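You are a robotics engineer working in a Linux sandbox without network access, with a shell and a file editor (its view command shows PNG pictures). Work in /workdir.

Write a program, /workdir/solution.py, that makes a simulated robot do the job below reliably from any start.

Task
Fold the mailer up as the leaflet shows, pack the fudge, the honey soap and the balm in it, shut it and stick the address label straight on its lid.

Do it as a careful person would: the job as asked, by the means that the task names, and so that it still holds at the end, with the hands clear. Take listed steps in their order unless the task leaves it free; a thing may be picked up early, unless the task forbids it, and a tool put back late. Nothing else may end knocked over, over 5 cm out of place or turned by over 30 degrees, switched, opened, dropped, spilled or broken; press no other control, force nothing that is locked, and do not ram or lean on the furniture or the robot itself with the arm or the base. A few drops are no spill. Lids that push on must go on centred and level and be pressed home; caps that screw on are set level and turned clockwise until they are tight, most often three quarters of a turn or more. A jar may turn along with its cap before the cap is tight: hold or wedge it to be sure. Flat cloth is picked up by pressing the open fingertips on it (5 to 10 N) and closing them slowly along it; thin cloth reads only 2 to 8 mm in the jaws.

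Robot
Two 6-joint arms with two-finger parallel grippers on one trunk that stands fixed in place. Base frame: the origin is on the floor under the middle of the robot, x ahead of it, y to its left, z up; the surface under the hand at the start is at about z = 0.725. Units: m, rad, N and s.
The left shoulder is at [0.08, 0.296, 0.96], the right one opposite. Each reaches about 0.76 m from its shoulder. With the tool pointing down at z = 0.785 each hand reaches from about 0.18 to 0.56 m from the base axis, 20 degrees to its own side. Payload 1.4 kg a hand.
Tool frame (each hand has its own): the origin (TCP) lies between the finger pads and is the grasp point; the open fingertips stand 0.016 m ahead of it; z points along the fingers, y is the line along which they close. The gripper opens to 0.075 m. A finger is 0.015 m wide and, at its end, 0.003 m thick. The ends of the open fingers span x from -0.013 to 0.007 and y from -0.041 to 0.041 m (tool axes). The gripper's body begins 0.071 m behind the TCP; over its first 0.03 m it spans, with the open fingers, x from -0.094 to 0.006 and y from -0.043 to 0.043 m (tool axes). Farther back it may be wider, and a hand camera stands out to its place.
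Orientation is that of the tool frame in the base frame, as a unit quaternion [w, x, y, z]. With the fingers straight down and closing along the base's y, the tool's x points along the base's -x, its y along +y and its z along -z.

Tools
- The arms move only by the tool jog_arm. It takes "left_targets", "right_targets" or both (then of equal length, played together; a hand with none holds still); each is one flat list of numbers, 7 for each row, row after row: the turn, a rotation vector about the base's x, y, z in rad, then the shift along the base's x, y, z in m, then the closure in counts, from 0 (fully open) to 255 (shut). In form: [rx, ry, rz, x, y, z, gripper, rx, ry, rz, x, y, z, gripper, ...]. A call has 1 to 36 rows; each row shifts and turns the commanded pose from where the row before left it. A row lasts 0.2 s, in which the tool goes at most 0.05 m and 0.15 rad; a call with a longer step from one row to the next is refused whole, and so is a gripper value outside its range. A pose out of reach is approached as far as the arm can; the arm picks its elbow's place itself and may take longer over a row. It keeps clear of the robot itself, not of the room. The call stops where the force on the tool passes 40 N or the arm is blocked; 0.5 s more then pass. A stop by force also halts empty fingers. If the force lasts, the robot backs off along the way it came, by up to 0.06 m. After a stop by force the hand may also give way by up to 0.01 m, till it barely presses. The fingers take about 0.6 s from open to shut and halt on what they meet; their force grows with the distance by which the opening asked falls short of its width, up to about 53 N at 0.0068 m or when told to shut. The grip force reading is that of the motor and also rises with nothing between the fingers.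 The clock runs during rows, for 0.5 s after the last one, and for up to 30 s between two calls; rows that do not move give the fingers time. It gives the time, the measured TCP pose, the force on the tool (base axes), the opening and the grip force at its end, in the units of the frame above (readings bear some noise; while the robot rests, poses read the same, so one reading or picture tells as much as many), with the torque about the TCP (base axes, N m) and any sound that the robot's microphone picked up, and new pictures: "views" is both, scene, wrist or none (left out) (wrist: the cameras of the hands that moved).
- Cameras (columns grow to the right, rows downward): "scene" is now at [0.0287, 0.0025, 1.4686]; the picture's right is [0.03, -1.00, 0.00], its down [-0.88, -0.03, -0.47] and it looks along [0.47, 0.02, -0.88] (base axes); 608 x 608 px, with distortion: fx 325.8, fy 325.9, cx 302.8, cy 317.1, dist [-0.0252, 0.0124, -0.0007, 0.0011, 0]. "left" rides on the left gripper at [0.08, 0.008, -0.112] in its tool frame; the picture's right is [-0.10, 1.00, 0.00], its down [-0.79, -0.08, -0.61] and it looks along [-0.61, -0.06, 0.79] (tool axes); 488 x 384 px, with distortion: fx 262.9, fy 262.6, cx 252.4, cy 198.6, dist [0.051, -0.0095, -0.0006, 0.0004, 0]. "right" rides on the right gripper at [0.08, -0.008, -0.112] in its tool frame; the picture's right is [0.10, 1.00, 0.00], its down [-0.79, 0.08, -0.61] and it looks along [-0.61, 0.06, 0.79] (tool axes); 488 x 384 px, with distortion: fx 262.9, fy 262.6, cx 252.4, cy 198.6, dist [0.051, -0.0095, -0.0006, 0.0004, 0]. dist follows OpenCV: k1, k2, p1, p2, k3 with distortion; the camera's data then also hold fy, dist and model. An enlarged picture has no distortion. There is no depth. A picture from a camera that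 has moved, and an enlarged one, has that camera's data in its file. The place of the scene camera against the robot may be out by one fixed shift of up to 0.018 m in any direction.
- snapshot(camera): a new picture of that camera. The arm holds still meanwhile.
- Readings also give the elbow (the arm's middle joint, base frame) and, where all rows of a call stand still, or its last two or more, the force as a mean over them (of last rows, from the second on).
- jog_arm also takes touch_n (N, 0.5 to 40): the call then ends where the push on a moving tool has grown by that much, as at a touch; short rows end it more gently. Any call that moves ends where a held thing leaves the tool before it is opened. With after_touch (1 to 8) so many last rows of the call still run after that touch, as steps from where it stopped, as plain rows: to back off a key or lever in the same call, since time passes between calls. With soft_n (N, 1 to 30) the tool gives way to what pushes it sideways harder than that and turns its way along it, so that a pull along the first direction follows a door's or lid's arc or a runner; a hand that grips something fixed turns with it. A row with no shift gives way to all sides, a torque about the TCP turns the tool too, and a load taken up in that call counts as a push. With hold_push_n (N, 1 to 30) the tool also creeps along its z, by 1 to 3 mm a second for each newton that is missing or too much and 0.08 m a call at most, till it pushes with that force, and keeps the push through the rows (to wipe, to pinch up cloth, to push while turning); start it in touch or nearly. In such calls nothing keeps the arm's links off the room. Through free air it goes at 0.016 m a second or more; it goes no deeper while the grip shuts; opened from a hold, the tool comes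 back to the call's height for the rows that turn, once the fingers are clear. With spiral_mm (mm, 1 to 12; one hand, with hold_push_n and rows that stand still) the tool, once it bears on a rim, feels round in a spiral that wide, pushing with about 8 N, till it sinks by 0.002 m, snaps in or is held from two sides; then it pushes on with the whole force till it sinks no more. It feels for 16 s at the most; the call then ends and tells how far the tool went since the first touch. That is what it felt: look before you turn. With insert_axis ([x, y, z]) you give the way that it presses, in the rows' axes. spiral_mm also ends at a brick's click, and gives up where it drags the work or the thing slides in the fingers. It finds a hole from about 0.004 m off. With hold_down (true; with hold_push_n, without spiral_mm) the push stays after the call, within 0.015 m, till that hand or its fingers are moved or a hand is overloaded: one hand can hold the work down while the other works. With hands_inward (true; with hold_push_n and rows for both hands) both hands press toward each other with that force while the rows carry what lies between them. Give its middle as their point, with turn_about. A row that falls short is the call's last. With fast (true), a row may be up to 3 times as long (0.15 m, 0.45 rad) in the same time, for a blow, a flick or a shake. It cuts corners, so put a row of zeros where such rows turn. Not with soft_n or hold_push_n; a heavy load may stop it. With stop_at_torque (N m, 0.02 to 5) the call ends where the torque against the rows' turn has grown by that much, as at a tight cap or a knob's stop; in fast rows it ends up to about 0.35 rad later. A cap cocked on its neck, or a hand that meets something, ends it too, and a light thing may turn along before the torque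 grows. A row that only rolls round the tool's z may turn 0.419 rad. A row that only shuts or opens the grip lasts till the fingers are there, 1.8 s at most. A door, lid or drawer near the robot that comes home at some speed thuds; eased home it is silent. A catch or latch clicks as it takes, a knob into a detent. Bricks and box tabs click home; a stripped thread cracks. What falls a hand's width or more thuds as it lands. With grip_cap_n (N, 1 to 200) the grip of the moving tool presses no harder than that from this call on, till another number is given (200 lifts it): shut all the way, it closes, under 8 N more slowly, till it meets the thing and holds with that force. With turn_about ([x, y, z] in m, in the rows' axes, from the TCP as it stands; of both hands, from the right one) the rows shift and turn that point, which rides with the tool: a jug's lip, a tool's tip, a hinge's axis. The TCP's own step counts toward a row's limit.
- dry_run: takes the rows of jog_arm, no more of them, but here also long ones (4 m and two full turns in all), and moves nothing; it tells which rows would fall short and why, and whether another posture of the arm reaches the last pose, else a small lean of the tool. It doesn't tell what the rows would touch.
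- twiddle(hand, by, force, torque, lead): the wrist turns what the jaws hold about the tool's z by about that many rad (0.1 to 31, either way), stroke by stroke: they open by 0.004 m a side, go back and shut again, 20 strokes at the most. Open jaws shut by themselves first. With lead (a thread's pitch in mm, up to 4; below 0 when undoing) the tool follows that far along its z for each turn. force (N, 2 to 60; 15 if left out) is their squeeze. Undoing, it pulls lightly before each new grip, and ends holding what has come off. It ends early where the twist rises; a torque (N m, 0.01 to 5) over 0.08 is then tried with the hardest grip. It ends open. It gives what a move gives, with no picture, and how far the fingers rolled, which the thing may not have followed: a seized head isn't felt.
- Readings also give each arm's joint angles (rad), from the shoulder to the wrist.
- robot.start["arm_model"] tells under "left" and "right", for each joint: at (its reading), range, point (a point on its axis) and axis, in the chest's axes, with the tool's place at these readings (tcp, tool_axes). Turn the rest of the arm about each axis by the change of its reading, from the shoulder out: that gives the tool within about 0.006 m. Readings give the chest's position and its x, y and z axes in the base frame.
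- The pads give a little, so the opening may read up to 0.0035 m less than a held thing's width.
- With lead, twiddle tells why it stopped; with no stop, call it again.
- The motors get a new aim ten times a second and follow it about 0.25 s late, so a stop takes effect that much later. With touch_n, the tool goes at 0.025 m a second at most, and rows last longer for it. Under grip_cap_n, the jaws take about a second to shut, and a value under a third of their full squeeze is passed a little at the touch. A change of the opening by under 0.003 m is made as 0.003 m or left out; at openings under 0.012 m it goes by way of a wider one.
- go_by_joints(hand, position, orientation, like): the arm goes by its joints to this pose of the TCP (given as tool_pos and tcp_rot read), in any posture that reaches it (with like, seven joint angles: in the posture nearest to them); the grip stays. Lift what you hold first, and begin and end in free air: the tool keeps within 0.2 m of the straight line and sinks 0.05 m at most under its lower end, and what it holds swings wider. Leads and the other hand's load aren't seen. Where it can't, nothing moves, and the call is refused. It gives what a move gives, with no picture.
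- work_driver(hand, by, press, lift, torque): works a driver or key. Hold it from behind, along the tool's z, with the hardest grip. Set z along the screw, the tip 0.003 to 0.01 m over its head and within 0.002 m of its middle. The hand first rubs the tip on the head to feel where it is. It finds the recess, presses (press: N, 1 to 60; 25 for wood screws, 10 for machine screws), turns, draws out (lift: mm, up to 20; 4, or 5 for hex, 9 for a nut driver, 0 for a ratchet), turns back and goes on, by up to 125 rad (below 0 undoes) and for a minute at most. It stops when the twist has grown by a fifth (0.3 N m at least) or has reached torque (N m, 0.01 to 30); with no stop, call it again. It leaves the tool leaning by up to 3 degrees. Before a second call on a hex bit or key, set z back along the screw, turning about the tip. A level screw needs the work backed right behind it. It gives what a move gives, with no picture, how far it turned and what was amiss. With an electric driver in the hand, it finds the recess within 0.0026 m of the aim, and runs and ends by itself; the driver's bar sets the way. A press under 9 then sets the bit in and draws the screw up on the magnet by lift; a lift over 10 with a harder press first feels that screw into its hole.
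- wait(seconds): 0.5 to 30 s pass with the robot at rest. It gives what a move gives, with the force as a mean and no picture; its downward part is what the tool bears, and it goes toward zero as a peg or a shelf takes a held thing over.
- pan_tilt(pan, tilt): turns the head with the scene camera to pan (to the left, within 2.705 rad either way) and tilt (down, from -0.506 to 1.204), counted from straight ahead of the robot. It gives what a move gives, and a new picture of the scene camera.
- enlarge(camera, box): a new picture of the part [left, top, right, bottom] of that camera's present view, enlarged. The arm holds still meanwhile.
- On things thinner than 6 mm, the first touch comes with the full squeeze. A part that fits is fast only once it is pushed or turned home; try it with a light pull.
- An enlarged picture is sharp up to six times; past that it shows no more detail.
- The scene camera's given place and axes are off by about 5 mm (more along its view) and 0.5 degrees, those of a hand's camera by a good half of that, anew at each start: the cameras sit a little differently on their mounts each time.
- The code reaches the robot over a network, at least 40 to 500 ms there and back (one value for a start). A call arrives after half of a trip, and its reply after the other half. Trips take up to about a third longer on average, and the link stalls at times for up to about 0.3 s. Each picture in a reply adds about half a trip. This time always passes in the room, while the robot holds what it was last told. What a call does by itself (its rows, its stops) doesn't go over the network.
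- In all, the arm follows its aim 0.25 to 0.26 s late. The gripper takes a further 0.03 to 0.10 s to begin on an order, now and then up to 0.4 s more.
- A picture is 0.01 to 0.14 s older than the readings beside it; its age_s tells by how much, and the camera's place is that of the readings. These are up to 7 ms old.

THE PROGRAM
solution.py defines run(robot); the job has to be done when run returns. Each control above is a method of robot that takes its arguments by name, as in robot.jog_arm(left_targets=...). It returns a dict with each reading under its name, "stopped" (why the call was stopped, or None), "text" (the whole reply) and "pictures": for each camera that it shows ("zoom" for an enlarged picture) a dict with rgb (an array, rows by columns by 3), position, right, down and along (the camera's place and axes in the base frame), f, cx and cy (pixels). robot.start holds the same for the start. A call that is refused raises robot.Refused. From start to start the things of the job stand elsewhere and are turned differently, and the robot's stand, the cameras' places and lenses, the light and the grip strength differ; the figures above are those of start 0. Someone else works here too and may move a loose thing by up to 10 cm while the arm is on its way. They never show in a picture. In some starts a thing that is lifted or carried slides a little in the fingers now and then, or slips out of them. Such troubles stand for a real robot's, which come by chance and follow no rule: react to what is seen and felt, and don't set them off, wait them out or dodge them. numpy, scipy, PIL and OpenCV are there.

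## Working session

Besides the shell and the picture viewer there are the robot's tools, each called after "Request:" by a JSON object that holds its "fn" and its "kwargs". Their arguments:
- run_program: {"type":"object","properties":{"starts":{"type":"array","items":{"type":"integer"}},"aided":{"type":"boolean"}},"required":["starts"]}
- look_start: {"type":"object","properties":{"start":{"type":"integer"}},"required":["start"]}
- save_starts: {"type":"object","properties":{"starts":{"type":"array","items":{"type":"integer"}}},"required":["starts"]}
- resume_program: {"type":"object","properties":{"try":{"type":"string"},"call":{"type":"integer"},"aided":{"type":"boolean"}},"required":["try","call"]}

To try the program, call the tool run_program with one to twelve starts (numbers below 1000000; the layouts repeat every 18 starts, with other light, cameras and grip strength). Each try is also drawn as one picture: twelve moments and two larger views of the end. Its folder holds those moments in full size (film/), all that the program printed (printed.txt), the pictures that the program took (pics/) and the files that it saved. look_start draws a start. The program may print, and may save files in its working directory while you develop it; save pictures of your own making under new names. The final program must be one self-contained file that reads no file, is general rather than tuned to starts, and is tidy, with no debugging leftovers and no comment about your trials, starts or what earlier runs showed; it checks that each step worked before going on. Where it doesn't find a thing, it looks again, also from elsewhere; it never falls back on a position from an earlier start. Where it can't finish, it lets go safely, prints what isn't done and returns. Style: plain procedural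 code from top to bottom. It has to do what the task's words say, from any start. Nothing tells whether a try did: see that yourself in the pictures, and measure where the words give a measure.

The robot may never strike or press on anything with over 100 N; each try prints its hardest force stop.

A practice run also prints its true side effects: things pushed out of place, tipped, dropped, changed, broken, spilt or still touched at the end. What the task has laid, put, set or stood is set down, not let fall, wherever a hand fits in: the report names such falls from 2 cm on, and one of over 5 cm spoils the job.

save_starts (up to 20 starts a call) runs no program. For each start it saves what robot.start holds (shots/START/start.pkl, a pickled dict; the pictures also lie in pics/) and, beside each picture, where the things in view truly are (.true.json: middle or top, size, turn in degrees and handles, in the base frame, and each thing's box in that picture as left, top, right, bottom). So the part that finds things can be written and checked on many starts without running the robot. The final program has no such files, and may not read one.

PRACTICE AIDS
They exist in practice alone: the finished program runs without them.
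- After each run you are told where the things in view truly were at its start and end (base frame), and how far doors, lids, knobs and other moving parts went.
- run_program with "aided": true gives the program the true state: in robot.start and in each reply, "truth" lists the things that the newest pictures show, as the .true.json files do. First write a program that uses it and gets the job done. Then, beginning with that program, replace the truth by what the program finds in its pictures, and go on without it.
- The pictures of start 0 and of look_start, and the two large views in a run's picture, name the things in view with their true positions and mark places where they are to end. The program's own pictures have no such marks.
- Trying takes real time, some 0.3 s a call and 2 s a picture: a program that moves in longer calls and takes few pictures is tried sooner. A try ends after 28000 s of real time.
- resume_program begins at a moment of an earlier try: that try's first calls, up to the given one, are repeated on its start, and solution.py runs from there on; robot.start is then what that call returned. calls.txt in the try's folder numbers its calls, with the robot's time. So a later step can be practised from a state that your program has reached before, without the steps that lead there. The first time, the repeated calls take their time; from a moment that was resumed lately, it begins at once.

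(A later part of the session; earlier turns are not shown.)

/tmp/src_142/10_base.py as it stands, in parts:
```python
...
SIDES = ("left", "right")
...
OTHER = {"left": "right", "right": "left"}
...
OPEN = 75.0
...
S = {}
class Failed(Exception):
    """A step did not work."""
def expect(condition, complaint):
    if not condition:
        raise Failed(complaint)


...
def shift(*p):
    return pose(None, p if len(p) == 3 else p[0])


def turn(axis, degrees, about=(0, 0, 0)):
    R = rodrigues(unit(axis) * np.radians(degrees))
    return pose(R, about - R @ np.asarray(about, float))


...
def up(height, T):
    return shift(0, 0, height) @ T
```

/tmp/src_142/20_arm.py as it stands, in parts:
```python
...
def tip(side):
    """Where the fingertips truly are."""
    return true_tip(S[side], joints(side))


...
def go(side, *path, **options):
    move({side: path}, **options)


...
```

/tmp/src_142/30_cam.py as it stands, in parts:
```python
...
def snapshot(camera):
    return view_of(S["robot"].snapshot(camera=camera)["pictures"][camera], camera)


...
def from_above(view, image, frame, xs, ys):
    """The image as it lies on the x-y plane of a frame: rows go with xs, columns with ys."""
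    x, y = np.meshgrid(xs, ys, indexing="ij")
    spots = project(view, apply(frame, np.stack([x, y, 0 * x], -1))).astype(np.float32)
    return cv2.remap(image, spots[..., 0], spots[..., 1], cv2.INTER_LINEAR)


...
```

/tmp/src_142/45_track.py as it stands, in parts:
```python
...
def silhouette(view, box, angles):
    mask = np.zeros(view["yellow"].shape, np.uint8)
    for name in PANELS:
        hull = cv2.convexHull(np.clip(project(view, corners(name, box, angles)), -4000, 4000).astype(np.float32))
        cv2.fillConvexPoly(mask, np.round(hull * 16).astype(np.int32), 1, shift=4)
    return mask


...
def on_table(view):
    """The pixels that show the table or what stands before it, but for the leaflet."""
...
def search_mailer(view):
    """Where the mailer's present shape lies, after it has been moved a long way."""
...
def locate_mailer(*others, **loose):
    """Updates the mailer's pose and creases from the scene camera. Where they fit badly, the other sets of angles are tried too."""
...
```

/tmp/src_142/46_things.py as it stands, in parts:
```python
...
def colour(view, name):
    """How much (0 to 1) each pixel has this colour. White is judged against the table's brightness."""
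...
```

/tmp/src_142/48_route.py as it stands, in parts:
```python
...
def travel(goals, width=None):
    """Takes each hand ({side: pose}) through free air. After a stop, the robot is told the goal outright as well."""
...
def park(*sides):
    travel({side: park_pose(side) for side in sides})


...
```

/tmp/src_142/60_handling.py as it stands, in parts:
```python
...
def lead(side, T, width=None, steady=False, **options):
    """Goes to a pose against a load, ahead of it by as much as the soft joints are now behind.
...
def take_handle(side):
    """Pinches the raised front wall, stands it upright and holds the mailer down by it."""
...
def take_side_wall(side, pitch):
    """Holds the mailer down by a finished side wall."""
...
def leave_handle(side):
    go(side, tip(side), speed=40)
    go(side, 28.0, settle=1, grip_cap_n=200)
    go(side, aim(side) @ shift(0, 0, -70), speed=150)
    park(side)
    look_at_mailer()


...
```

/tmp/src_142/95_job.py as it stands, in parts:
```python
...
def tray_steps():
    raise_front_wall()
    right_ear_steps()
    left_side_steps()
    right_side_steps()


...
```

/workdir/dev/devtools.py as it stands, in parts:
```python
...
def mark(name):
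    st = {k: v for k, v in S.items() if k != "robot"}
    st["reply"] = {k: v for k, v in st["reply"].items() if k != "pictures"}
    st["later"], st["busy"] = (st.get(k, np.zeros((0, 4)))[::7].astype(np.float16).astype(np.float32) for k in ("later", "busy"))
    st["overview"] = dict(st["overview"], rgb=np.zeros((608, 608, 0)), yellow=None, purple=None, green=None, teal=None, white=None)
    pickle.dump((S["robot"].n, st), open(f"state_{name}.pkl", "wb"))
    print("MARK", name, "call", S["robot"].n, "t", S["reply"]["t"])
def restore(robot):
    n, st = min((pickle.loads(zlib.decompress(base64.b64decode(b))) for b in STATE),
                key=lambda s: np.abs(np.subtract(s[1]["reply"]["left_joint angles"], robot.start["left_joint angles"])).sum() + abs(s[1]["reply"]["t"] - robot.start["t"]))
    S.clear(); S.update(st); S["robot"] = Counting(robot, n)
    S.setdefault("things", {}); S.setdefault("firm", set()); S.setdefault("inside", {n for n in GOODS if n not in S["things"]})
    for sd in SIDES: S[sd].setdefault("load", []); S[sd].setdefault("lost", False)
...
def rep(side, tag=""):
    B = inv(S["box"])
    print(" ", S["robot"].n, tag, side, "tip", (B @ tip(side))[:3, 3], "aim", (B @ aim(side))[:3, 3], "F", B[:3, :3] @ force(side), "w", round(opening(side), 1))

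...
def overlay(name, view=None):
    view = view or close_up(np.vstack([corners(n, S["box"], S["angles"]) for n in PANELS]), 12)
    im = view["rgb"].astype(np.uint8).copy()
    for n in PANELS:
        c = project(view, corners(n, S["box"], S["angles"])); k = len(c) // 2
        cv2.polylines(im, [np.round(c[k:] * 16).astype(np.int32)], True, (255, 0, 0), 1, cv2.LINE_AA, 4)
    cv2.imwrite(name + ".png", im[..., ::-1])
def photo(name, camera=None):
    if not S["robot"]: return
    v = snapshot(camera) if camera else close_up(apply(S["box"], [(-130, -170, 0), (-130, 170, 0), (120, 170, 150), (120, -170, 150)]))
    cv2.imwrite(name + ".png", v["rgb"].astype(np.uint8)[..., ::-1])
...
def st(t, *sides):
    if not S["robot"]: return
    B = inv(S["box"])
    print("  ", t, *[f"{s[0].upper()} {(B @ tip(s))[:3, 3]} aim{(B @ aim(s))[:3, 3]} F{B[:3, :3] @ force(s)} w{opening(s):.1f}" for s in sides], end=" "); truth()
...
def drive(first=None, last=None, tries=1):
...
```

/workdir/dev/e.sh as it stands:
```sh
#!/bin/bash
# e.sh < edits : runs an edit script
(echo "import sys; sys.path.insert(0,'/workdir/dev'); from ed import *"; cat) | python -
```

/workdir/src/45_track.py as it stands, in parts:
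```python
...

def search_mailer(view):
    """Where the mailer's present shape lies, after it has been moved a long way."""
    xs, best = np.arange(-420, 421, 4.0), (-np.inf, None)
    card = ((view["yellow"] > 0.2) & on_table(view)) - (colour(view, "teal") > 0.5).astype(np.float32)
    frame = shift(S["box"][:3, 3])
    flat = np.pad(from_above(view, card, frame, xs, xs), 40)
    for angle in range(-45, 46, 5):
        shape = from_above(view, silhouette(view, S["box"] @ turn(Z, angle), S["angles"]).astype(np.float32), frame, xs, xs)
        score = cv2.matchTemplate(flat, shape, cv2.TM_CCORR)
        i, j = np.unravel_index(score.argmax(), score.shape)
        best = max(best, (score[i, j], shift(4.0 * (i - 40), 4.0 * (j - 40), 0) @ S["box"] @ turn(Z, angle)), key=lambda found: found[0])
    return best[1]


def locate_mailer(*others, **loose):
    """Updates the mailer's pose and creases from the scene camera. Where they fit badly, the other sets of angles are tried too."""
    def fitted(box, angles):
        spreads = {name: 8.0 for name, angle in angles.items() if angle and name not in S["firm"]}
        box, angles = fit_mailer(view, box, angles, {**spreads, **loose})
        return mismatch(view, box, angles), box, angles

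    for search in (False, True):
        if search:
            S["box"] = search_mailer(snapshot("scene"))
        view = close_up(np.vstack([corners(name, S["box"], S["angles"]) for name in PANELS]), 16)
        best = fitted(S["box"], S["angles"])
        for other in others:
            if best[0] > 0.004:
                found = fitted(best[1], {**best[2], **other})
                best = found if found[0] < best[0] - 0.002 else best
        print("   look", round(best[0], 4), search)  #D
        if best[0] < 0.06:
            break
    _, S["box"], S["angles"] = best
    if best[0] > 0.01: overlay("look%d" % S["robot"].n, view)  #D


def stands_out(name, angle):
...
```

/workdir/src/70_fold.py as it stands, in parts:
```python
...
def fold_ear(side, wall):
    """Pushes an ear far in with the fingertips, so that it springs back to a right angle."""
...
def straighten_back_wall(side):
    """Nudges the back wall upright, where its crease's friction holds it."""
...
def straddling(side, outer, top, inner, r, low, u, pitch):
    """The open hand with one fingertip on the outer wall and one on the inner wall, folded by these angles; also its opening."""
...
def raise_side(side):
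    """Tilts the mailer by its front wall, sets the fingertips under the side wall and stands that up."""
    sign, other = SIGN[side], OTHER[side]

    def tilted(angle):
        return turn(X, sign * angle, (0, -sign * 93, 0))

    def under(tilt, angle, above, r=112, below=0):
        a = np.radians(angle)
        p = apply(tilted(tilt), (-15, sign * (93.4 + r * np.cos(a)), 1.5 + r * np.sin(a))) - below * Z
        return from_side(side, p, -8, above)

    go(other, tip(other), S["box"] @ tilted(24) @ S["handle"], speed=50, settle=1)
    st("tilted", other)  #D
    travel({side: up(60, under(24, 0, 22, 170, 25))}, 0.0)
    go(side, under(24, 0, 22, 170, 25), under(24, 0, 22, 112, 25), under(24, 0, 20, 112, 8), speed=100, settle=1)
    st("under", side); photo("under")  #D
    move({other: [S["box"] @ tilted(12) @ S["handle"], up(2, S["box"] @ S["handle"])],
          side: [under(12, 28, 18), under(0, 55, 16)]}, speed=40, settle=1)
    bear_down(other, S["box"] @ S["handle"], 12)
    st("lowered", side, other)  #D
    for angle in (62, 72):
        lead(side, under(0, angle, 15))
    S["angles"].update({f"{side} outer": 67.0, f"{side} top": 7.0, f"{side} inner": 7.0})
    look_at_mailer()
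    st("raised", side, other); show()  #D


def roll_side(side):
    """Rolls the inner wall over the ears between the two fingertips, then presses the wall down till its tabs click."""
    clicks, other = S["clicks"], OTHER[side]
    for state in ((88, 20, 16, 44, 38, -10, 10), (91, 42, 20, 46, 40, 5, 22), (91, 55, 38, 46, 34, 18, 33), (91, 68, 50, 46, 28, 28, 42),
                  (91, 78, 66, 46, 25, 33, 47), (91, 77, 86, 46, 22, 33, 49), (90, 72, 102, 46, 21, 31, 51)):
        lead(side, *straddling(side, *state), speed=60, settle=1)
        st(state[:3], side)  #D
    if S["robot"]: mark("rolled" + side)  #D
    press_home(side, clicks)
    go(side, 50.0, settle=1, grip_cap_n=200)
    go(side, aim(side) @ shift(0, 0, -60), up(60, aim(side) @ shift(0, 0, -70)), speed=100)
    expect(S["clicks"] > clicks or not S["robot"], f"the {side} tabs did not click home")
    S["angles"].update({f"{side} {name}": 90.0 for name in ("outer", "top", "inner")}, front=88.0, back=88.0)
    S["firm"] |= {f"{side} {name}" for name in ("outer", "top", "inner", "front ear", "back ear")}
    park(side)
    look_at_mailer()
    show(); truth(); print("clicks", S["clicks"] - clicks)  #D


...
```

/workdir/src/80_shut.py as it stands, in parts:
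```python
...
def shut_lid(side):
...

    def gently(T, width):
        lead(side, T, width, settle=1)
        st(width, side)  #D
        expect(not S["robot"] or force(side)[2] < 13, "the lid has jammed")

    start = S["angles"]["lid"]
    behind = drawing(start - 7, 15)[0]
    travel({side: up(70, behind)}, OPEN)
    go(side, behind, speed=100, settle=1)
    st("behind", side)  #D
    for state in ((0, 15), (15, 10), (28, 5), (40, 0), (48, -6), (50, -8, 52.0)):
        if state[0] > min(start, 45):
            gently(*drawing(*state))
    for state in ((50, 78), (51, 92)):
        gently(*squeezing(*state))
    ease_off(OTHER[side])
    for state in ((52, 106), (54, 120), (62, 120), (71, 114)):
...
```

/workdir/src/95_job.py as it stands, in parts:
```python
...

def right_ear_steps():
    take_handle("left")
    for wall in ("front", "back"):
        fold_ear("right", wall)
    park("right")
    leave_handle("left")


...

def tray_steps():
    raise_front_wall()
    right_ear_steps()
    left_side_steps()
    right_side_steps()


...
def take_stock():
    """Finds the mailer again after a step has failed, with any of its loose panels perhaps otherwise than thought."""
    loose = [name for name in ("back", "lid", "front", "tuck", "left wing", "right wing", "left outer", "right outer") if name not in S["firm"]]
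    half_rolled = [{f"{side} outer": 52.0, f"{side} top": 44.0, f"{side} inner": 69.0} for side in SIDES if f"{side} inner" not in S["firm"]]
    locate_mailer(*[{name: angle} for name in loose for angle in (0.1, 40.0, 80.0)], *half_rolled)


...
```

```bash
cd /workdir && dev/e.sh <<'E'
cut('''def roll_side(side):''','''    if S["robot"]: mark("rolled"''','''ROLL = (  # the angles of outer wall, top and inner wall, where on these the fingertips lie, and the hand's place and pitch along the wall
    (88, 20, 16, 44, 38, -10, 10), (91, 42, 20, 46, 40, 5, 22), (91, 55, 38, 46, 34, 18, 33), (91, 68, 50, 46, 28, 28, 42),
    (91, 78, 66, 46, 25, 33, 47), (91, 77, 86, 46, 22, 33, 49), (90, 72, 102, 46, 21, 31, 51))


def side_wall(side, *angles):
    return {f"{side} {name}": float(angle) for name, angle in zip(("outer", "top", "inner"), angles)}


def fold_side(side):
    """Raises a side wall and rolls it in. One that stands half rolled is taken up where it is."""
    if S["angles"].get(f"{side} top", 0.0) < 25:
        raise_side(side)
        return roll_side(side, ROLL)
    outer = S["angles"][f"{side} outer"]
    states = ROLL[4 if outer > 78 else 1:]
    T, width = straddling(side, outer - 6, *states[0][1:])
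    travel({side: up(40, T @ shift(0, 0, -70))}, width)
    go(side, T @ shift(0, 0, -70), T, speed=100, settle=1)
    st("regained", side); photo("regained")  #D
    for share in (0.35, 0.7):
        lead(side, *straddling(side, outer + share * (91 - outer), *states[0][1:]), speed=60, settle=1)
        st(share, side)  #D
    roll_side(side, states)


def roll_side(side, states):
    """Rolls the inner wall over the ears between the two fingertips, then presses the wall down till its tabs click."""
    clicks = S["clicks"]
    for state in states:
        lead(side, *straddling(side, *state), speed=60, settle=1)
        st(state[:3], side)  #D
    S["angles"].update(side_wall(side, 89, 75, 98))
''')
rep('''    S["angles"].update({f"{side} {name}": 90.0 for name in ("outer", "top", "inner")}, front=88.0, back=88.0)''','''    S["angles"].update(side_wall(side, 90, 90, 90), front=88.0, back=88.0)''')
rep('''    S["angles"].update({f"{side} outer": 67.0, f"{side} top": 7.0, f"{side} inner": 7.0})''','''    S["angles"].update(side_wall(side, 67, 7, 7))''')
cut('''def right_ear_steps():''','''def tray_steps():''','''def fold_ears(side):
    for wall in ("front", "back"):
        if S["angles"].get(f"{side} {wall} ear", 0.0) < 70:
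            fold_ear(side, wall)


def right_ear_steps():
    take_handle("left")
    fold_ears("right")
    park("right")
    leave_handle("left")


def left_side_steps():
    if "left inner" not in S["firm"]:
        take_handle("right")
        fold_ears("left")
        straighten_back_wall("left")
        fold_side("left")


def right_side_steps():
    if "right inner" not in S["firm"]:
        take_side_wall("left", 8)
        fold_side("right")
    S["firm"] |= {"front", "back"}
    S["angles"].update(front=90.0, back=90.0)


''')
rep('''    half_rolled = [{f"{side} outer": 52.0, f"{side} top": 44.0, f"{side} inner": 69.0} for side in SIDES if f"{side} inner" not in S["firm"]]''',
'''    half_rolled = [side_wall(side, 52, 46, 50) for side in SIDES if f"{side} inner" not in S["firm"]]''')
rep('''    travel({side: up(70, behind)}, OPEN)
    go(side, behind, speed=100, settle=1)''','''    travel({side: behind @ shift(0, 0, -80)}, OPEN)
    go(side, behind, speed=100, settle=1)''')
cut('''def search_mailer(view):''','''def locate_mailer(''','''def search_mailer(view, shapes):
    """Where the mailer lies after it has been moved a long way, and which of these sets of angles it has."""
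    xs, found = np.arange(-420, 421, 4.0), []
    card = ((view["yellow"] > 0.2) & on_table(view)) - (colour(view, "teal") > 0.5).astype(np.float32)
    frame = shift(S["box"][:3, 3])
    flat = np.pad(from_above(view, card, frame, xs, xs), 40)
    for angles, yaw in itertools.product(shapes, range(-45, 46, 5)):
        shape = from_above(view, silhouette(view, S["box"] @ turn(Z, yaw), angles).astype(np.float32), frame, xs, xs)
        score = cv2.matchTemplate(flat, shape, cv2.TM_CCORR)
        i, j = np.unravel_index(score.argmax(), score.shape)
        found.append((score[i, j], shift(4.0 * (i - 40), 4.0 * (j - 40), 0) @ S["box"] @ turn(Z, yaw), angles))
    return max(found, key=lambda match: match[0])[1:]


''')
rep('''            S["box"] = search_mailer(snapshot("scene"))''','''            S["box"], S["angles"] = search_mailer(snapshot("scene"), [{**S["angles"], **other} for other in ({}, *others)])''')
rep('''    if best[0] > 0.01: overlay("look%d" % S["robot"].n, view)  #D
''','''    if best[0] > 0.01: overlay("look%d" % S["robot"].n, view)  #D
    expect(best[0] < 0.11, "the mailer cannot be made out")
''')
E
grep -n "def from_above" -A14 src/*.py | cut -c1-200; grep -n "def close_up" -A25 src/*.py | cut -c1-200; cat src/48_route.py | cut -c1-200
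```

```text
src/30_cam.py:55:def from_above(view, image, frame, xs, ys):
src/30_cam.py-56-    """The image as it lies on the x-y plane of a frame: rows go with xs, columns with ys."""
src/30_cam.py-57-    x, y = np.meshgrid(xs, ys, indexing="ij")
src/30_cam.py-58-    spots = project(view, apply(frame, np.stack([x, y, 0 * x], -1))).astype(np.float32)
src/30_cam.py-59-    return cv2.remap(image, spots[..., 0], spots[..., 1], cv2.INTER_LINEAR)
src/30_cam.py-60-
src/30_cam.py-61-
src/30_cam.py-62-def unhidden(view):
src/30_cam.py-63-    """1 where the picture shows the room, 0 at its rim and behind the shut fingers of its own hand."""
src/30_cam.py-64-    mask = np.zeros(view["rgb"].shape[:2], np.uint8)
src/30_cam.py-65-    mask[3:-3, 3:-3] = 1
src/30_cam.py-66-    if view["camera"] != "scene":
src/30_cam.py-67-        own = [(235, 148), (210, 200), (165, 250), (160, 275), (90, 285), (90, 384), (445, 384), (445, 285),
src/30_cam.py-68-               (345, 270), (335, 240), (290, 195), (270, 148)]
src/30_cam.py-69-        cv2.fillPoly(mask, [np.array(own)], 0)
src/30_cam.py:28:def close_up(points, margin=10.0):
src/30_cam.py-29-    """An enlarged scene picture that holds these points."""
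src/30_cam.py-30-    spots = project(S["overview"], points)
src/30_cam.py-31-    middle, half = (spots.max(0) + spots.min(0)) / 2, max(51, (spots.max(0) - spots.min(0)).max() / 2 + margin)
src/30_cam.py-32-    size = S["overview"]["rgb"].shape[0]
src/30_cam.py-33-    half = min(half, size / 2 - 1)
src/30_cam.py-34-    middle = np.clip(middle, half, size - 1 - half)
src/30_cam.py-35-    box = [int(v) for v in (*(middle - half), *(middle + half))]
src/30_cam.py-36-    return view_of(S["robot"].enlarge(camera="scene", box=box)["pictures"]["zoom"], "scene")
src/30_cam.py-37-
src/30_cam.py-38-
src/30_cam.py-39-def project(view, points, camera_pose=None):
src/30_cam.py-40-    c = apply(inv(view["pose"] if camera_pose is None else camera_pose), points)
src/30_cam.py-41-    depth = np.maximum(c[..., 2], 1.0)
src/30_cam.py-42-    x, y = c[..., 0] / depth, c[..., 1] / depth
src/30_cam.py-43-    if view["dist"] is not None:
src/30_cam.py-44-        k1, k2, p1, p2, k3 = view["dist"]
src/30_cam.py-45-        r2 = np.minimum(x * x + y * y, 3.0)
src/30_cam.py-46-        k = 1 + r2 * (k1 + r2 * (k2 + r2 * k3))
src/30_cam.py-47-        x, y = x * k + 2 * p1 * x * y + p2 * (r2 + 2 * x * x), y * k + p1 * (r2 + 2 * y * y) + 2 * p2 * x * y
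src/30_cam.py-48-    return np.stack([x, y], -1) * view["f"] + view["centre"]
src/30_cam.py-49-
src/30_cam.py-50-
src/30_cam.py-51-def sample(image, spots, order=1):
src/30_cam.py-52-    return map_coordinates(image, [spots[..., 1], spots[..., 0]], order=order, mode="constant")
src/30_cam.py-53-
--
src/78_pack.py:158:def close_up_to_fudge():
src/78_pack.py-159-    """Pushes the soap against the fudge, which leaves room for the balm."""
src/78_pack.py-160-    def pusher(v, w):
src/78_pack.py-161-        return S["box"] @ hand((5, v, CARD + w), 0, 30)
src/78_pack.py-162-
src/78_pack.py-163-    go("left", (pusher(50, 95), 0.0), pusher(50, 8), speed=100, settle=1)
src/78_pack.py-164-    lead("left", pusher(50, 8), settle=1)
src/78_pack.py-165-    for _ in range(2):
src/78_pack.py-166-        lead("left", pusher(27.5, 8), speed=40, settle=1)
src/78_pack.py-167-    go("left", pusher(40, 10), pusher(40, 95), speed=100)
src/78_pack.py-168-
src/78_pack.py-169-
src/78_pack.py-170-def put_right(name):
src/78_pack.py-171-    """Looks where a packed good lies, and shifts it if a wing or the tuck flap would come down on it."""
src/78_pack.py-172-    length, width, _, end, _, _, pitches = GOODS[name]
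src/78_pack.py-173-    held = gripping(np.eye(4), pitches[0])
src/78_pack.py-174-    for tries in range(3):
src/78_pack.py-175-        park("left")
src/78_pack.py-176-        look_at_mailer()
src/78_pack.py-177-        u, v = seen_inside(name, 0 if name == "soap" else end)
src/78_pack.py-178-        goods(name)  #D
src/78_pack.py-179-        if name == "soap" or (u - length / 2 > -47 and abs(end) - 5 < abs(v) < 74.5 - width / 2):
src/78_pack.py-180-            return
src/78_pack.py-181-        expect(tries < 2, f"the {name} lies in the lid's way")
src/78_pack.py-182-        there = shift((u - 5) * S["box"][:3, 0]) @ packed(name, v, 0) @ held
src/78_pack.py-183-        travel({"left": up(95, there)}, width + 10.0)


# ---------------------------------------------------------------- keeping clear of things

BODY = np.array([(86, 0, -135, 20), *[(x, y, -86, 12) for x in (-4, -33, -62, -90) for y in (-43, 0, 43)], (-44, 0, -125, 31),
                 (-44, 0, -152, 31), (-44, 0, -180, 31), (-82, 0, -110, 15), (15, 0, -138, 8), (50, 0, -136, 8)], float)
FINGER = np.array([(1, 2, -5, 6), (-5, 3, -19, 11), (-3, 5, -38, 10), (-25, 5, -40, 13), (-4, 9, -60, 12), (-28, 9, -60, 14), (-52, 9, -64, 14)], float)
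DETOURS = sorted(itertools.product((0, -70, -140), (0, 70, 140, -70), (0, 60, 120, 200)), key=np.linalg.norm)


def bulk(side, q, width):
    """Middles and radii of balls that fill camera, hand, fingers, load, wrist and forearm, in this order."""
    T, points, axes = chain(S[side], q)
    finger = FINGER + (0, width / 2, 0, 0)
    balls = np.vstack([BODY, finger, finger * (1, -1, 1, 1), *S[side]["load"]])
    wrist = apply(T, (-44, 0, -183)) - 45 * axes[4]
    arm = [wrist, (wrist + points[3]) / 2, *np.linspace(points[3], points[2], 6)]
    return np.vstack([apply(T, balls[:, :3]), arm]), np.r_[balls[:, 3], [39] * len(arm)]


def true_bulk(side, q, width):
    arm = S[side]
    p, r = bulk(side, q + arm["error"][:6], width)
    return apply(mount(arm, arm["error"]), p), r


def ease(side, q):
    """How comfortable a posture is: the least of the degrees left in the joints and the millimetres to the robot and the table."""
    low, high = S[side]["range"].T
    p, r = bulk(side, q, 0.0)
    _, points, _ = chain(S[side], q)
    margins = r + np.r_[26, [10] * (len(p) - 9), [0] * 8]
    trunk = np.hypot(np.maximum(p[:, 0] - 151, 0), np.maximum(np.abs(p[:, 2] - 827) - 20, 0))
    column = np.vstack([np.linspace(points[0] * (1, 1, 0) + 850 * Z, points[1], 5), np.linspace(points[1], points[2], 8)])
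    own = np.linalg.norm(p[:-6, None] - column, axis=2).min(1) - margins[:-6] - 40
    p, r = true_bulk(side, q, 0.0)
    table = (p[:, 2] - r)[np.r_[:len(BODY), -8:0]].min() - TABLE + 4
    return min(np.degrees(np.minimum(q - low, high - q)).min(), (trunk - margins).min(), own.min(), table)


def leeway(side, T):
    q = posture(side, T)
    return -100.0 if q is None else ease(side, q)


def block(T, length, width, height):
    """Points that fill a block standing on T."""
    return apply(T, list(itertools.product(*(np.linspace(a, b, int((b - a) / 14) + 2) for a, b in
                                             ((-length / 2, length / 2), (-width / 2, width / 2), (0, height))))))


def panel_points(outline):
    grid = itertools.product(*(np.arange(a + 7, b, 14) for a, b in zip(outline.min(0), outline.max(0))))
    inner = [(u, v, CARD / 2) for u, v in grid if cv2.pointPolygonTest(outline.astype(np.float32), (float(u), float(v)), False) > 0]
    return np.vstack([*inner, rim_samples(outline, 9.0)[0]] if inner else [rim_samples(outline, 9.0)[0]])


SHEETS = {name: panel_points(panel[3]) for name, panel in PANELS.items()}


def mailer_points(box, angles):
    return np.vstack([apply(box @ panel_pose(name, angles), SHEETS[name]) for name in PANELS])


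def room(side, q, width, tree):
    """How far (mm) the arm keeps from these obstacles."""
    p, r = true_bulk(side, q, width)
    return (tree.query(p)[0] - r).min()


def apart(side, q, width):
    """How far (mm) the arm keeps from the other one."""
    other = OTHER[side]
    (p, r), (p2, r2) = bulk(side, q, width), bulk(other, S[other]["aim"], S[other]["width"])
    return (np.linalg.norm(p[:, None] - p2, axis=2) - r[:, None] - r2).min()


def route(side, goal, width):
    """Postures that lead to the goal posture clear of everything, by the smallest detour that does."""
    arm, tree = S[side], cKDTree(np.vstack([mailer_points(S["box"], S["angles"]), *S["things"].values()]))

    def margin(q):
        return min(room(side, q, width, tree), apart(side, q, width) - 5, ease(side, q) + 18, true_tip(arm, q)[2, 3] - TABLE)

    def worst(stops, bar):
        least = np.inf
        for a, b in zip(stops, stops[1:]):
            for s in np.linspace(0, 1, int(np.abs(b - a).max() / 0.05) + 3)[1:]:
                least = min(least, margin(a + s * (b - a)))
                if least < bar:
                    return least
        return least

    wanted, best = min(22, margin(arm["aim"]) - 3, margin(goal) - 3), (-np.inf, None)
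    for (x, y, z), shares in itertools.product(DETOURS, ((0.5,), (0, 1), (0.75,), (0.25,))):
        by = [arm["aim"] + s * (goal - arm["aim"]) for s in shares]
        stops = [solve(arm, shift(x, SIGN[side] * y, z) @ true_tip(arm, q), q)[0] for q in by] + [goal]
        best = max(best, (worst([arm["aim"], *stops], best[0]), stops), key=lambda found: found[0])
        if best[0] >= wanted:
            break
    if (x, y, z) != (0, 0, 0): print("   detour", side, (x, y, z), shares, round(best[0]), round(wanted))  #D
    expect(best[0] >= min(0, wanted - 5), f"the {side} hand finds no free way")
    return best[1]


def travel(goals, width=None):
    """Takes each hand ({side: pose}) through free air. After a stop, the robot is told the goal outright as well."""
    for side, goal in goals.items():
        arm, q = S[side], posture(side, goal)
        expect(q is not None, f"the {side} hand cannot reach {np.round(goal[:3, 3])}")
        wide = arm["width"] if width is None else width
        if np.abs(q - arm["aim"]).max() > 0.002 or wide != arm["width"]:
            stops = route(side, q, max(wide, arm["width"])) if S["robot"] else [q]
            go(side, *[(stop, wide) for stop in stops], speed=220, settle=1)
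        if arm["lost"] and S["robot"]:
            T = chain(arm, q)[0] @ shift(0, 0, -TIP)
            w = rotvec(T)
            half = np.linalg.norm(w) / 2
            with contextlib.suppress(S["robot"].Refused):
                S["reply"] = S["robot"].go_by_joints(hand=side, position=(T[:3, 3] / 1e3).tolist(), like=np.insert(q, 2, 0.0).tolist(),
                                                     orientation=np.r_[np.cos(half), np.sin(half) * unit(w)].tolist())
                arm.update(aim=q, sent=T, lost=False)
        expect(gap(tip(side), goal)[0] < 30, f"the {side} hand did not get to {np.round(goal[:3, 3])}")


def park_pose(side):
    return hand((300, SIGN[side] * 480, 980), SIGN[side] * 20, 15)


def park(*sides):
    travel({side: park_pose(side) for side in sides})


# ---------------------------------------------------------------- rehearsing steps, to choose where to do them

def on_top(point):
    """How far inside the table's edge a point lies."""
    return cv2.pointPolygonTest(S["table"], (float(point[0]), float(point[1])), True)


def cramp(margin, wanted):
    S["strain"] += max(0.0, wanted - margin) ** 2 / wanted
    if DEBUG and margin < wanted - 1: S["why"].append((round(max(0.0, wanted - margin) ** 2 / wanted), [f.name for f in traceback.extract_stack()[-5:-1]], wanted, round(margin)))  #D
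    expect(S["strain"] < S["bar"], "too cramped")


def mime(paths):
    """Takes the hands along their paths in thought only."""
    for side, path in paths.items():
        arm = S[side]
        for item in path:
            place, arm["width"] = place_and_width(item, arm["aim"], arm["width"])
            arm["aim"], short = (place, 0.0) if place.ndim == 1 else solve(arm, place)
            cramp(ease(side, arm["aim"]) - short, 6)
            cramp(room(side, arm["aim"], arm["width"], S["tree"]), 15)
            cramp(apart(side, arm["aim"], arm["width"]) + S["closeness"], 15)
            S["swept"].append(np.c_[true_bulk(side, arm["aim"], arm["width"])])
            if (p := aim(side)[:3, 3])[2] < TABLE + 8:
                cramp(on_top(p), 12)


def mind(box):
    """Checks, in a rehearsal, that the mailer would lie on the table and clear of other things."""
    if not S["robot"]:
        points = mailer_points(box, S["angles"])
        S["swept"].append(np.c_[points, np.full(len(points), 10.0)])
        cramp(40 * S["tree"].query(points, distance_upper_bound=20)[0].min(), 640)
        cramp(min(on_top(p) for p in apply(box, [(-30, -90, 0), (-30, 90, 0)])), 10)


def rehearse(steps, bar=np.inf, **state):
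    """How cramped these steps would be from the present state with these changes (0 is best), and balls that fill the room they take."""
    real = dict(S)
    S.update({side: dict(S[side]) for side in SIDES}, robot=None, strain=0.0, swept=[], bar=bar, closeness=25 * bool(state), **state)
    S.update(angles=dict(S["angles"]), firm=set(S["firm"]), things=dict(S["things"]), tree=cKDTree(np.vstack([*S["things"].values(), 0 * X])))
    S["why"] = WHY; WHY.clear()  #D
    try:
        if state:
            mind(S["box"])
        steps()
        return S["strain"], S["swept"]
    except Failed as why:
        WHY.append((999, str(why)))  #D
        return np.inf, S["swept"]
    finally:
        S.clear()
        S.update(real)


def least_cramped(choices, steps):
    """The choice with which steps(choice) is least cramped; of nearly equal ones, the earliest."""
    best = (np.inf, choices[0])
    for choice in choices:
        best = min(best, (rehearse(lambda: steps(choice), best[0] - 0.5)[0], choice), key=lambda found: found[0])
        if best[0] < 0.5:
            break
    return best[1]


def lying(x, y, yaw):
    return shift(x, y, TABLE) @ turn(Z, yaw)


def best_place(steps, usual, **state):
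    """The place for the mailer where these steps are least cramped: where it lies, or one round a usual place (x, y, yaw)."""
    def oddness(offset):
        return np.linalg.norm(np.multiply(offset, (0.06, 0.03, 0.25)))

    def cost(offset):
        if offset not in costs:
            bar = min(costs.values(), default=np.inf) - oddness(offset)
            costs[offset] = oddness(offset) + rehearse(steps, bar, box=lying(*usual + offset), **state)[0]
        return costs[offset]

    usual, costs = usual + np.r_[(S["left"]["error"][9:11] + S["right"]["error"][9:11]) / 2, 0], {}
    staying = oddness(np.r_[S["box"][:2, 3], heading(S["box"])] - usual) + rehearse(steps, box=S["box"], **state)[0] - 5
    if staying < 0:
        return S["box"]
    best = min(sorted(itertools.product((0, -32, 32, 64), (0, -48, 48, 96, 144), (0, 16, -16)), key=oddness), key=cost)
    for step in (2, 1):
        moves = [s * step * d for d in np.diag((8, 12, 4)) for s in (1, -1)]
        while cost(better := min((tuple(best + d) for d in moves), key=cost)) < cost(best):
            best = better
    if DEBUG: print("  place", usual + best, round(cost(best), 1), "staying", round(staying, 1), len(costs), rehearse(steps, box=lying(*usual + best), **state) and sorted(WHY, reverse=True)[:3])  #D
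    return S["box"] if staying <= cost(best) else lying(*usual + best)
```

```bash
cd /workdir && dev/e.sh <<'E'
rep('''            S["box"], S["angles"] = search_mailer(snapshot("scene"), [{**S["angles"], **other} for other in ({}, *others)])''',
'''            others = (S["angles"], *others)
            S["box"], S["angles"] = search_mailer(snapshot("scene"), [{**S["angles"], **other} for other in others])''')
E
cat > dev/x.py <<'E'
def run(robot):
    global press_home, roll_side
    restore(robot)
    real_press, real_roll, n = press_home, roll_side, {"left": 0, "right": 0}
    def press_home(side, clicks):
        if S["robot"] and side == "left" and n[side] == 0:
            n[side] += 1
            go(side, 0.0, grip_cap_n=10, settle=4); leave_handle(OTHER[side]); go(side, tip(side)); return
        return real_press(side, clicks)
    def roll_side(side, states):
        if S["robot"] and side == "right" and n[side] == 0:
            n[side] += 1
            for state in states[:V]: lead(side, *straddling(side, *state), speed=60, settle=1)
            raise Failed("test")
        return real_roll(side, states)
    drive(S["at"], "rside", 2)
E
V=5 python dev/build.py x 142_start54 rears 142_start55 rears 142_start62 rears
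```

```text
resume 142_start54 call 296
resume 142_start55 call 288
resume 142_start62 call 318
```

Request:
{"fn": "resume_program", "kwargs": {"try": "142_start54", "call": 296, "aided": true}}

```text
start 54: the program ran to its end; ended at 888 s after 194 calls; force stops 0; side effects: none; picture: runs/145_start54/film.png
truly, at the start (base frame, m): mailer middle [0.406, -0.031, 0.726], turned -90.0 degrees; fudge middle [0.55, 0.192, 0.734], turned 158.0 degrees; mailer inside top [0.41, -0.031, 0.728], turned -90.0 degrees; honey soap middle [0.38, 0.367, 0.734], turned -55.0 degrees; balm middle [0.502, 0.295, 0.734], turned 175.0 degrees; address label middle [0.464, -0.336, 0.8], turned -123.0 degrees; mailer front wall middle [0.318, -0.031, 0.726], turned to 0.0 degrees (shut 90.0, open 0.0); mailer right front ear middle [0.319, -0.146, 0.726], turned to -0.0 degrees (shut 90.0, open 0.0); mailer left inner wall middle [0.405, 0.164, 0.726], turned to 0.0 degrees (shut 90.0, open 0.0); mailer left front ear middle [0.319, 0.084, 0.726], turned to -0.0 degrees (shut 90.0, open 0.0); mailer left wall top middle [0.405, 0.129, 0.726], turned to 0.0 degrees (shut 90.0, open 0.0); mailer right outer wall middle [0.406, -0.156, 0.726], turned to -0.0 degrees (shut 90.0, open 0.0); mailer left outer wall middle [0.406, 0.094, 0.726], turned to -0.0 degrees (shut 90.0, open 0.0); mailer right wall top middle [0.406, -0.19, 0.726], turned to 0.0 degrees (shut 90.0, open 0.0); mailer right inner wall middle [0.406, -0.225, 0.726], turned to 0.0 degrees (shut 90.0, open 0.0); mailer back wall middle [0.494, -0.03, 0.726], turned to -0.0 degrees (shut 90.0, open 0.0)
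truly, at the end (base frame, m): mailer middle [0.377, 0.158, 0.726], turned -85.0 degrees; fudge middle [0.559, 0.454, 0.734], turned 136.0 degrees; mailer inside top [0.381, 0.158, 0.728], turned -85.0 degrees; honey soap middle [0.502, 0.243, 0.734], turned 1.0 degrees; balm middle [0.383, 0.481, 0.734], turned 176.0 degrees; address label middle [0.464, -0.336, 0.8], turned -123.0 degrees; mailer left wall top middle [0.364, 0.29, 0.778], turned to 51.8 degrees (shut 90.0, open 0.0); mailer left inner wall middle [0.367, 0.259, 0.79], turned to 62.6 degrees (shut 90.0, open 0.0); mailer left lid wing middle [0.456, 0.266, 0.842], turned to 38.9 degrees (shut 90.0, open 0.0); mailer left outer wall middle [0.366, 0.271, 0.751], turned to 50.3 degrees (shut 90.0, open 0.0); label feeder middle [0.498, -0.358, 0.762], turned -123.0 degrees; mailer left front ear middle [0.333, 0.245, 0.76], turned to 86.0 degrees (shut 90.0, open 0.0); mailer left back ear middle [0.406, 0.253, 0.761], turned to 84.8 degrees (shut 90.0, open 0.0); mailer lid middle [0.477, 0.167, 0.833], turned to -24.8 degrees (shut 90.0, open 0.0); mailer tuck flap middle [0.525, 0.172, 0.9], turned to -0.9 degrees (shut 90.0, open 0.0); mailer front wall middle [0.317, 0.152, 0.757], turned to 82.8 degrees (shut 90.0, open 0.0)
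truly, parts that move: mailer front wall turns from 90 (shut) to 0 (open) degrees: 0 at the start, 0 to 92.2 on the way, 82.8 at the end; mailer right front ear turns from 90 (shut) to 0 (open) degrees: -0 at the start, -0 to 86.5 on the way, 85.9 at the end; mailer left inner wall turns from 90 (shut) to 0 (open) degrees: 0 at the start, 0 to 111 on the way, 62.6 at the end; mailer left front ear turns from 90 (shut) to 0 (open) degrees: -0 at the start, -0.6 to 149.6 on the way, 86 at the end; mailer left wall top turns from 90 (shut) to 0 (open) degrees: 0 at the start, 0 to 96.2 on the way, 51.8 at the end; mailer right outer wall turns from 90 (shut) to 0 (open) degrees: -0 at the start, -0 to 23.3 on the way, 3.9 at the end; mailer left outer wall turns from 90 (shut) to 0 (open) degrees: -0 at the start, -0 to 90.5 on the way, 50.3 at the end; mailer right wall top turns from 90 (shut) to 0 (open) degrees: 0 at the start, -0.5 to 0.3 on the way, -0.5 at the end
FAILED fold the left ears and side wall the left tabs did not click home
FAILED fold the left ears and side wall the mailer did not slide where it should
FAILED fold the left ears and side wall the soap is out of reach
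FAILED fold the left ears and side wall the soap is out of reach
GAVE UP lside fold the left ears and side wall
```

```bash
cd /workdir && grep -A85 "Could not fold the left ears and side wall: the left tabs" runs/145_start54/log.txt | sed -E 's/ aim\[[^]]*\]//g' | cut -c1-240 | head -n 70; ls runs/145_start54/*.png; cat src/78_pack.py | cut -c1-200 | sed -n 1,157p
```

```text
Could not fold the left ears and side wall: the left tabs did not click home.
T 359  box[379, 8, 726],-76,0 B=85 F=83 Lbe=85 Lfe=86 Li=63 Lw=39 Lo=52 Lt=52 L=-26 T=-1 TAB[51.9, 52.1, 63.0] 68.30 71.97
   look 0.0066 False
  SEEN stock [384.2   2.1] 13.9 lw=42 b=85 l=-26 lbe=91 rbe=91 f=98 lfe=88 rfe=88 lo=52 lt=42 li=48 ro=9
T 366  box[379, 8, 726],-76,0 Li=63 Lw=39 Lo=52 Lt=52 TAB[51.9, 52.1, 63.0] 68.30 71.97
  place [353.9 150.2  16. ] 1673.9 staying inf 93 [(451, ['travel', 'go', 'move', 'mime'], 6, -46), (395, ['roll_side', 'go', 'move', 'mime'], 6, -43), (227, ['fold_side', 'lead', 'move', 'mime'], 6, -31)]
   hover soap 0.65 [-0.1  4.9 -0.7] 2 pitch 20 comfort 15
   drawbacks 280 [54. 10.] 73
   aside soap [510. 240.] 0
  drag {'left': (-5, 175, -90, 14), 'right': (-5, 175, -90, 14)} True 0.0 0.0
   look 0.0054 False
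  SEEN  [379.1 131.7] 8.0 lw=42 b=80 l=-27 lbe=91 rbe=90 f=101 lfe=88 rfe=88 lo=50 lt=55 li=50 ro=4
T 392  box[374, 138, 726],-82,0 F=83 Lbe=85 Lfe=86 Li=63 Lw=39 Lo=50 Lt=52 L=-25 T=-1 TAB[50.4, 51.9, 62.7] 70.32 73.15
  drag {'left': (-5, 175, -90, 14), 'right': (-5, 175, -90, 14)} True 0.0 0.0
   look 0.0049 False
  SEEN  [381.5 152.6] 6.4 lw=43 b=80 l=-26 lbe=93 rbe=87 f=105 lfe=88 rfe=88 lo=49 lt=60 li=53 ro=4
T 405  box[376, 158, 726],-84,0 F=83 Lbe=85 Lfe=86 Li=63 Lw=39 Lo=50 Lt=52 L=-25 T=-1 TAB[50.4, 51.8, 62.7] 70.36 73.26
  drag {'left': (-5, 175, -90, 14), 'right': (-5, 175, -90, 14)} True 0.0 0.0
   look 0.004 False
  SEEN  [381.8 152.3] 5.9 lw=42 b=80 l=-26 lbe=92 rbe=85 f=108 lfe=88 rfe=88 lo=49 lt=60 li=54 ro=4
T 423  box[376, 158, 726],-84,0 F=83 Lbe=85 Lfe=86 Li=63 Lw=39 Lo=50 Lt=52 L=-25 T=-1 TAB[50.4, 51.8, 62.7] 70.36 73.26
  drag {'left': (-5, 175, -90, 14), 'right': (-5, 175, -90, 14)} True 0.0 0.0
   look 0.0041 False
  SEEN  [382.1 152. ] 5.6 lw=42 b=80 l=-26 lbe=91 rbe=85 f=112 lfe=88 rfe=88 lo=49 lt=60 li=54 ro=4
T 439  box[377, 158, 726],-84,0 F=83 Lbe=85 Lfe=86 Li=63 Lw=39 Lo=50 Lt=52 L=-25 T=-1 TAB[50.3, 51.8, 62.7] 70.49 73.30
  drag {'left': (-5, 175, -90, 14), 'right': (-5, 175, -90, 14)} True 0.0 0.0
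   look 0.0045 False
  SEEN  [382.2 151.9] 5.4 lw=42 b=80 l=-26 lbe=92 rbe=85 f=114 lfe=88 rfe=88 lo=49 lt=60 li=53 ro=4
T 453  box[377, 158, 726],-84,0 F=83 Lbe=85 Lfe=86 Li=63 Lw=39 Lo=50 Lt=52 L=-25 T=-1 TAB[50.3, 51.8, 62.6] 70.52 73.41
  drag {'left': (-5, 175, -90, 14), 'right': (-5, 175, -90, 14)} True 0.0 0.0
   look 0.0039 False
  SEEN  [382.1 151.9] 5.4 lw=42 b=80 l=-26 lbe=92 rbe=85 f=117 lfe=88 rfe=88 lo=49 lt=60 li=53 ro=4
T 467  box[377, 158, 726],-85,0 F=83 Lbe=85 Lfe=86 Li=63 Lw=39 Lo=50 Lt=52 L=-25 T=-1 TAB[50.3, 51.8, 62.6] 70.52 73.41
Could not fold the left ears and side wall: the mailer did not slide where it should.
T 468  box[377, 158, 726],-85,0 F=83 Lbe=85 Lfe=86 Li=63 Lw=39 Lo=50 Lt=52 L=-25 T=-1 TAB[50.3, 51.8, 62.6] 70.52 73.41
   look 0.003 False
  SEEN stock [382.  151.9] 5.4 lw=42 b=80 l=-26 lbe=93 rbe=85 f=120 lfe=88 rfe=88 lo=49 lt=60 li=53 ro=4
T 470  box[377, 158, 726],-85,0 F=83 Lbe=85 Lfe=86 Li=63 Lw=39 Lo=50 Lt=52 L=-25 T=-1 TAB[50.3, 51.8, 62.6] 70.52 73.41
  place [409.9   6.2   0. ] inf staying inf 72 [(999, 'the left hand cannot reach [389. 198. 821.]')]
   hover balm 0.82 [3.4 3.1 4. ] 0 pitch 20 comfort 15
   drawbacks 134 [26. inf] 107
   aside balm [390. 480.] 0
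Could not fold the left ears and side wall: the soap is out of reach.
T 483  box[377, 158, 726],-85,0 F=83 Lbe=85 Lfe=86 Li=63 Lw=39 Lo=50 Lt=52 L=-25 T=-1 TAB[50.3, 51.8, 62.6] 70.52 73.41
   look 0.003 False
  SEEN stock [382.  151.9] 5.4 lw=42 b=80 l=-26 lbe=95 rbe=85 f=123 lfe=88 rfe=88 lo=49 lt=60 li=53 ro=4
T 485  box[377, 158, 726],-85,0 F=83 Lbe=85 Lfe=86 Li=63 Lw=39 Lo=50 Lt=52 L=-25 T=-1 TAB[50.3, 51.8, 62.6] 70.52 73.41
  place [409.9   6.2   0. ] inf staying inf 72 [(999, 'the left hand cannot reach [389. 198. 822.]')]
Could not fold the left ears and side wall: the soap is out of reach.
T 487  box[377, 158, 726],-85,0 F=83 Lbe=85 Lfe=86 Li=63 Lw=39 Lo=50 Lt=52 L=-25 T=-1 TAB[50.3, 51.8, 62.6] 70.52 73.41
FAILED lside fold the left ears and side wall
T 489  box[377, 158, 726],-85,0 F=83 Lbe=85 Lfe=86 Li=63 Lw=39 Lo=50 Lt=52 L=-25 T=-1 TAB[50.3, 51.8, 62.6] 70.52 73.41
runs/145_start54/failed_lside.png
runs/145_start54/failed_lside0.png
runs/145_start54/failed_lside1.png
runs/145_start54/failed_lside2.png
runs/145_start54/failed_lside3.png
runs/145_start54/film.png
runs/145_start54/under.png


# ---------------------------------------------------------------- the goods

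GOODS = {  # length and width; across the mailer, where it comes down and where it ends; its lean and yaw there; the hand's pitches
    "fudge": (90, 48, -46, -46, -12, 0, (30, 26, 34)), "soap": (70, 45, 15, 15, 0, 0, (30, 26, 34)), "balm": (49, 49, 53, 46.5, 0, -90, (12, 5))}


def gripping(T, pitch):
    return T @ hand((0, 0, 7), 0, pitch)


def all_but(name):
    return cKDTree(np.vstack([mailer_points(S["box"], S["angles"]), *(points for other, points in S["things"].items() if other != name)]))


def best_grasp(name, pitches):
    """How comfortable the left hand's best grasp across a good is, the good's pose facing that way, and the hand's pitch."""
    T, tree, found = S["seen"][name], all_but(name), []
    for (k, pitch), yaw in itertools.product(enumerate(pitches), range(0, 360, 30 if name == "balm" else 180)):
        G = gripping(T @ turn(Z, yaw), pitch)
        qs = [posture("left", P) for P in (G, G @ shift(0, 0, -60), up(45, G))]
        if all(q is not None for q in qs):
            found.append((min(15, *(min(ease("left", q), room("left", q, OPEN, tree) + 5) for q in qs)) - 0.5 * k, T @ turn(Z, yaw), pitch))
    return max(found, key=lambda grasp: grasp[0], default=(-100, T, 0))


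def lay_flat(name):
    """Tips a good that is seen standing on its edge over, print up if there is room, and tells whether it did."""
    T, standing = S["seen"][name], f"{name} on edge"
    if standing not in THINGS:
        return False
    view = close_up(apply(T, shape_of(name)), 20)
    quality, edge = fit_thing(view, standing, T)
    print("   on edge", name, round(quality, 2), round(fit_thing(view, name, T)[0], 2), edge[:2, 3], round(heading(edge)))  #D
    if quality < max(0.5, fit_thing(view, name, T)[0] + 0.15):
        return False
    S["seen"][name], S["things"][name] = edge, block(edge, GOODS[name][0], 18, GOODS[name][1])
    (_, edge, pitch), others = best_grasp(name, (20, 10, 30, 0, 40)), all_but(name)
    near = np.sign(apply(inv(edge), view["pose"][:3, 3])[1])
    face = from_above(view, colour(view, "white"), edge @ shift(0, 9 * near, 23) @ turn(X, 90), np.arange(-28, 29), np.arange(-14, 15))
    printed = near if face.mean() > 0.02 else -near
    way = max((-printed, printed), key=lambda s: min(35, others.query(apply(edge, (0, 45 * s, 9)))[0]))
    before, after = (gripping(edge @ shift(0, way * v, 28), pitch) for v in (-28, 12))
    travel({"left": up(50, before)}, 0.0)
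    go("left", before, speed=80, settle=1)
    go("left", after, up(50, after), speed=30)
    park("left")
    return True


def pick_up(name, pitches):
    """Grips a good gently and lifts it a little. Gives the hand's pitch."""
    length, width = GOODS[name][:2]
    for _ in range(4):
        comfort, T, pitch = best_grasp(name, pitches)
        expect(comfort > -3, f"the {name} is out of reach")
        travel({"left": gripping(T, pitch) @ shift(0, 0, -60)}, OPEN)
        quality, seen = fit_thing(snapshot("left"), name, T, (4, 2, 1, 0.4))
        print("   hover", name, round(quality, 2), (inv(T) @ seen)[:3, 3], round(gap(T, seen)[1]), "pitch", pitch, "comfort", round(comfort))  #D
        if quality > 0.45 and gap(T, seen)[0] < 15:
            break
        park("left")
        moved = np.linalg.norm(find(name)[:3, 3] - T[:3, 3])
        if lay_flat(name):
            find(name)
        elif moved < 4:
            seen = T
            travel({"left": gripping(T, pitch) @ shift(0, 0, -60)}, OPEN)
            break
    else:
        raise Failed(f"the {name} is not where it was seen")
    S["picked"] = G = gripping(up(np.clip(TABLE - seen[2, 3], -6, 6) / 2, seen), pitch)
    go("left", G, speed=100, settle=1)
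    go("left", width + 12.0)
    go("left", 0.0, grip_cap_n=6, settle=4)
    expect_grip("left", width - 0.5, 3.5, name)
    del S["things"][name]
    S["left"]["load"] = [(*apply(inv(gripping(np.eye(4), pitch)), (x * (length - width) / 2, 0, 9)), width / 2 + 3) for x in (-1, 1)]
    go("left", up(45, G), speed=100, settle=1)
    expect_grip("left", width - 0.5, 3.5, name)
    return pitch


def let_go(name):
    expect_grip("left", GOODS[name][1] - 0.5, 3.5, name)
    S["left"]["load"] = []
    go("left", GOODS[name][1] + 4.0, grip_cap_n=200, settle=1)


def out_of_the_way(points):
    """How far these points lie from where the mailer and the arms are to go: now, and later."""
    tree = cKDTree(points)
    return [(tree.query(balls[:, :3], distance_upper_bound=70)[0] - balls[:, 3]).min(initial=np.inf) for balls in (S["busy"], S["later"])]


def set_aside(name):
    """Moves a good to a free place from which it is easily packed."""
    def drawbacks(T):
        points = block(T, length, width, 18)
        lack = np.maximum(0, vec(45, 24, 24, 80) - [others.query(points)[0].min(), *out_of_the_way(points), on_top(T[:2, 3])])
        return np.linalg.norm(T[:2, 3] - S["seen"][name][:2, 3] - (0, 60)) + lack ** 2 @ (2, 4, 0.3, 1)

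    length, width = GOODS[name][:2]
    pitch = pick_up(name, (20, 10, 30, 0, 40, 50, -15, -30))
    others = all_but(name)
    spots = [lying(*spot) for spot in itertools.product(range(210, 600, 30), range(240, 680, 30), (0, 45, -45, 90)) if on_top(spot) > 55]
    for T in sorted(spots, key=drawbacks):
        if min(leeway("left", gripping(up(h, T), p)) for p in (pitch, GOODS[name][6][0]) for h in (0, 60)) > 8:
            break
    points = block(T, length, width, 18)
    print("   drawbacks", round(drawbacks(T)), np.round(out_of_the_way(points)), round(others.query(points)[0].min()))  #D
    expect(others.query(points)[0].min() > 15 and drawbacks(T) < 4000, f"there is no free place for the {name}")
    G = gripping(T, pitch)
    travel({"left": up(45, G)})
    go("left", up(1, G), speed=60, settle=1)
    let_go(name)
    go("left", (G @ shift(0, 0, -60), OPEN))
    S["seen"][name], S["things"][name] = T, points
    print("   aside", name, T[:2, 3], round(heading(T)))  #D
    park("left")


def packed(name, v, w):
    """The pose of a good in the mailer, this far to the left and this high above the floor."""
    _, width, _, _, lean, yaw, _ = GOODS[name]
    return S["box"] @ shift(6, v, CARD + w + width / 2 * np.sin(np.radians(abs(lean)))) @ turn(X, lean) @ turn(Z, yaw)


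def over_tray():
    for name, (_, _, start, _, _, _, pitches) in GOODS.items():
        travel({"left": gripping(packed(name, start, 95), pitches[0])}, 48.0)
        go("left", gripping(packed(name, start, 2), pitches[0]))


def seen_inside(name, v):
    """Where (u, v) in the mailer a good lies that should be about this far to the left. The card casts a yellow light on it."""
    view, tint = close_up(apply(S["box"], [(u, v, 30) for u in (-60, 60) for v in (-95, 95)])), THINGS[name][0]
    view["rgb"] = view["rgb"] * np.float32((0.9, 1, 1.35))
    colour(view, tint)
    cv2.fillConvexPoly(view[tint], cv2.convexHull(project(view, corners("front", S["box"], S["angles"])).astype(np.int32)), np.nan)
    quality, T = fit_thing(view, name, S["box"] @ shift(4, v, CARD), (6, 4, 2, 1, 0.4))
    print("   inside", name, round(quality, 2), (inv(S["box"]) @ T)[:2, 3], round(heading(inv(S["box"]) @ T)))  #D
    expect(quality > 0.33, f"the {name} is not seen in its place")
    return apply(inv(S["box"]), T[:3, 3])[:2]


def set_down(name, held):
    """Slides the held good to its place on the floor and leaves it there."""
    end = GOODS[name][3]
    lead("left", packed(name, end, 2) @ held, speed=30, settle=1)
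    st("down", "left")  #D
    let_go(name)
    S["inside"].add(name)
    go("left", aim("left") @ shift(0, 0, -20), packed(name, end, 95) @ held, speed=80)
```

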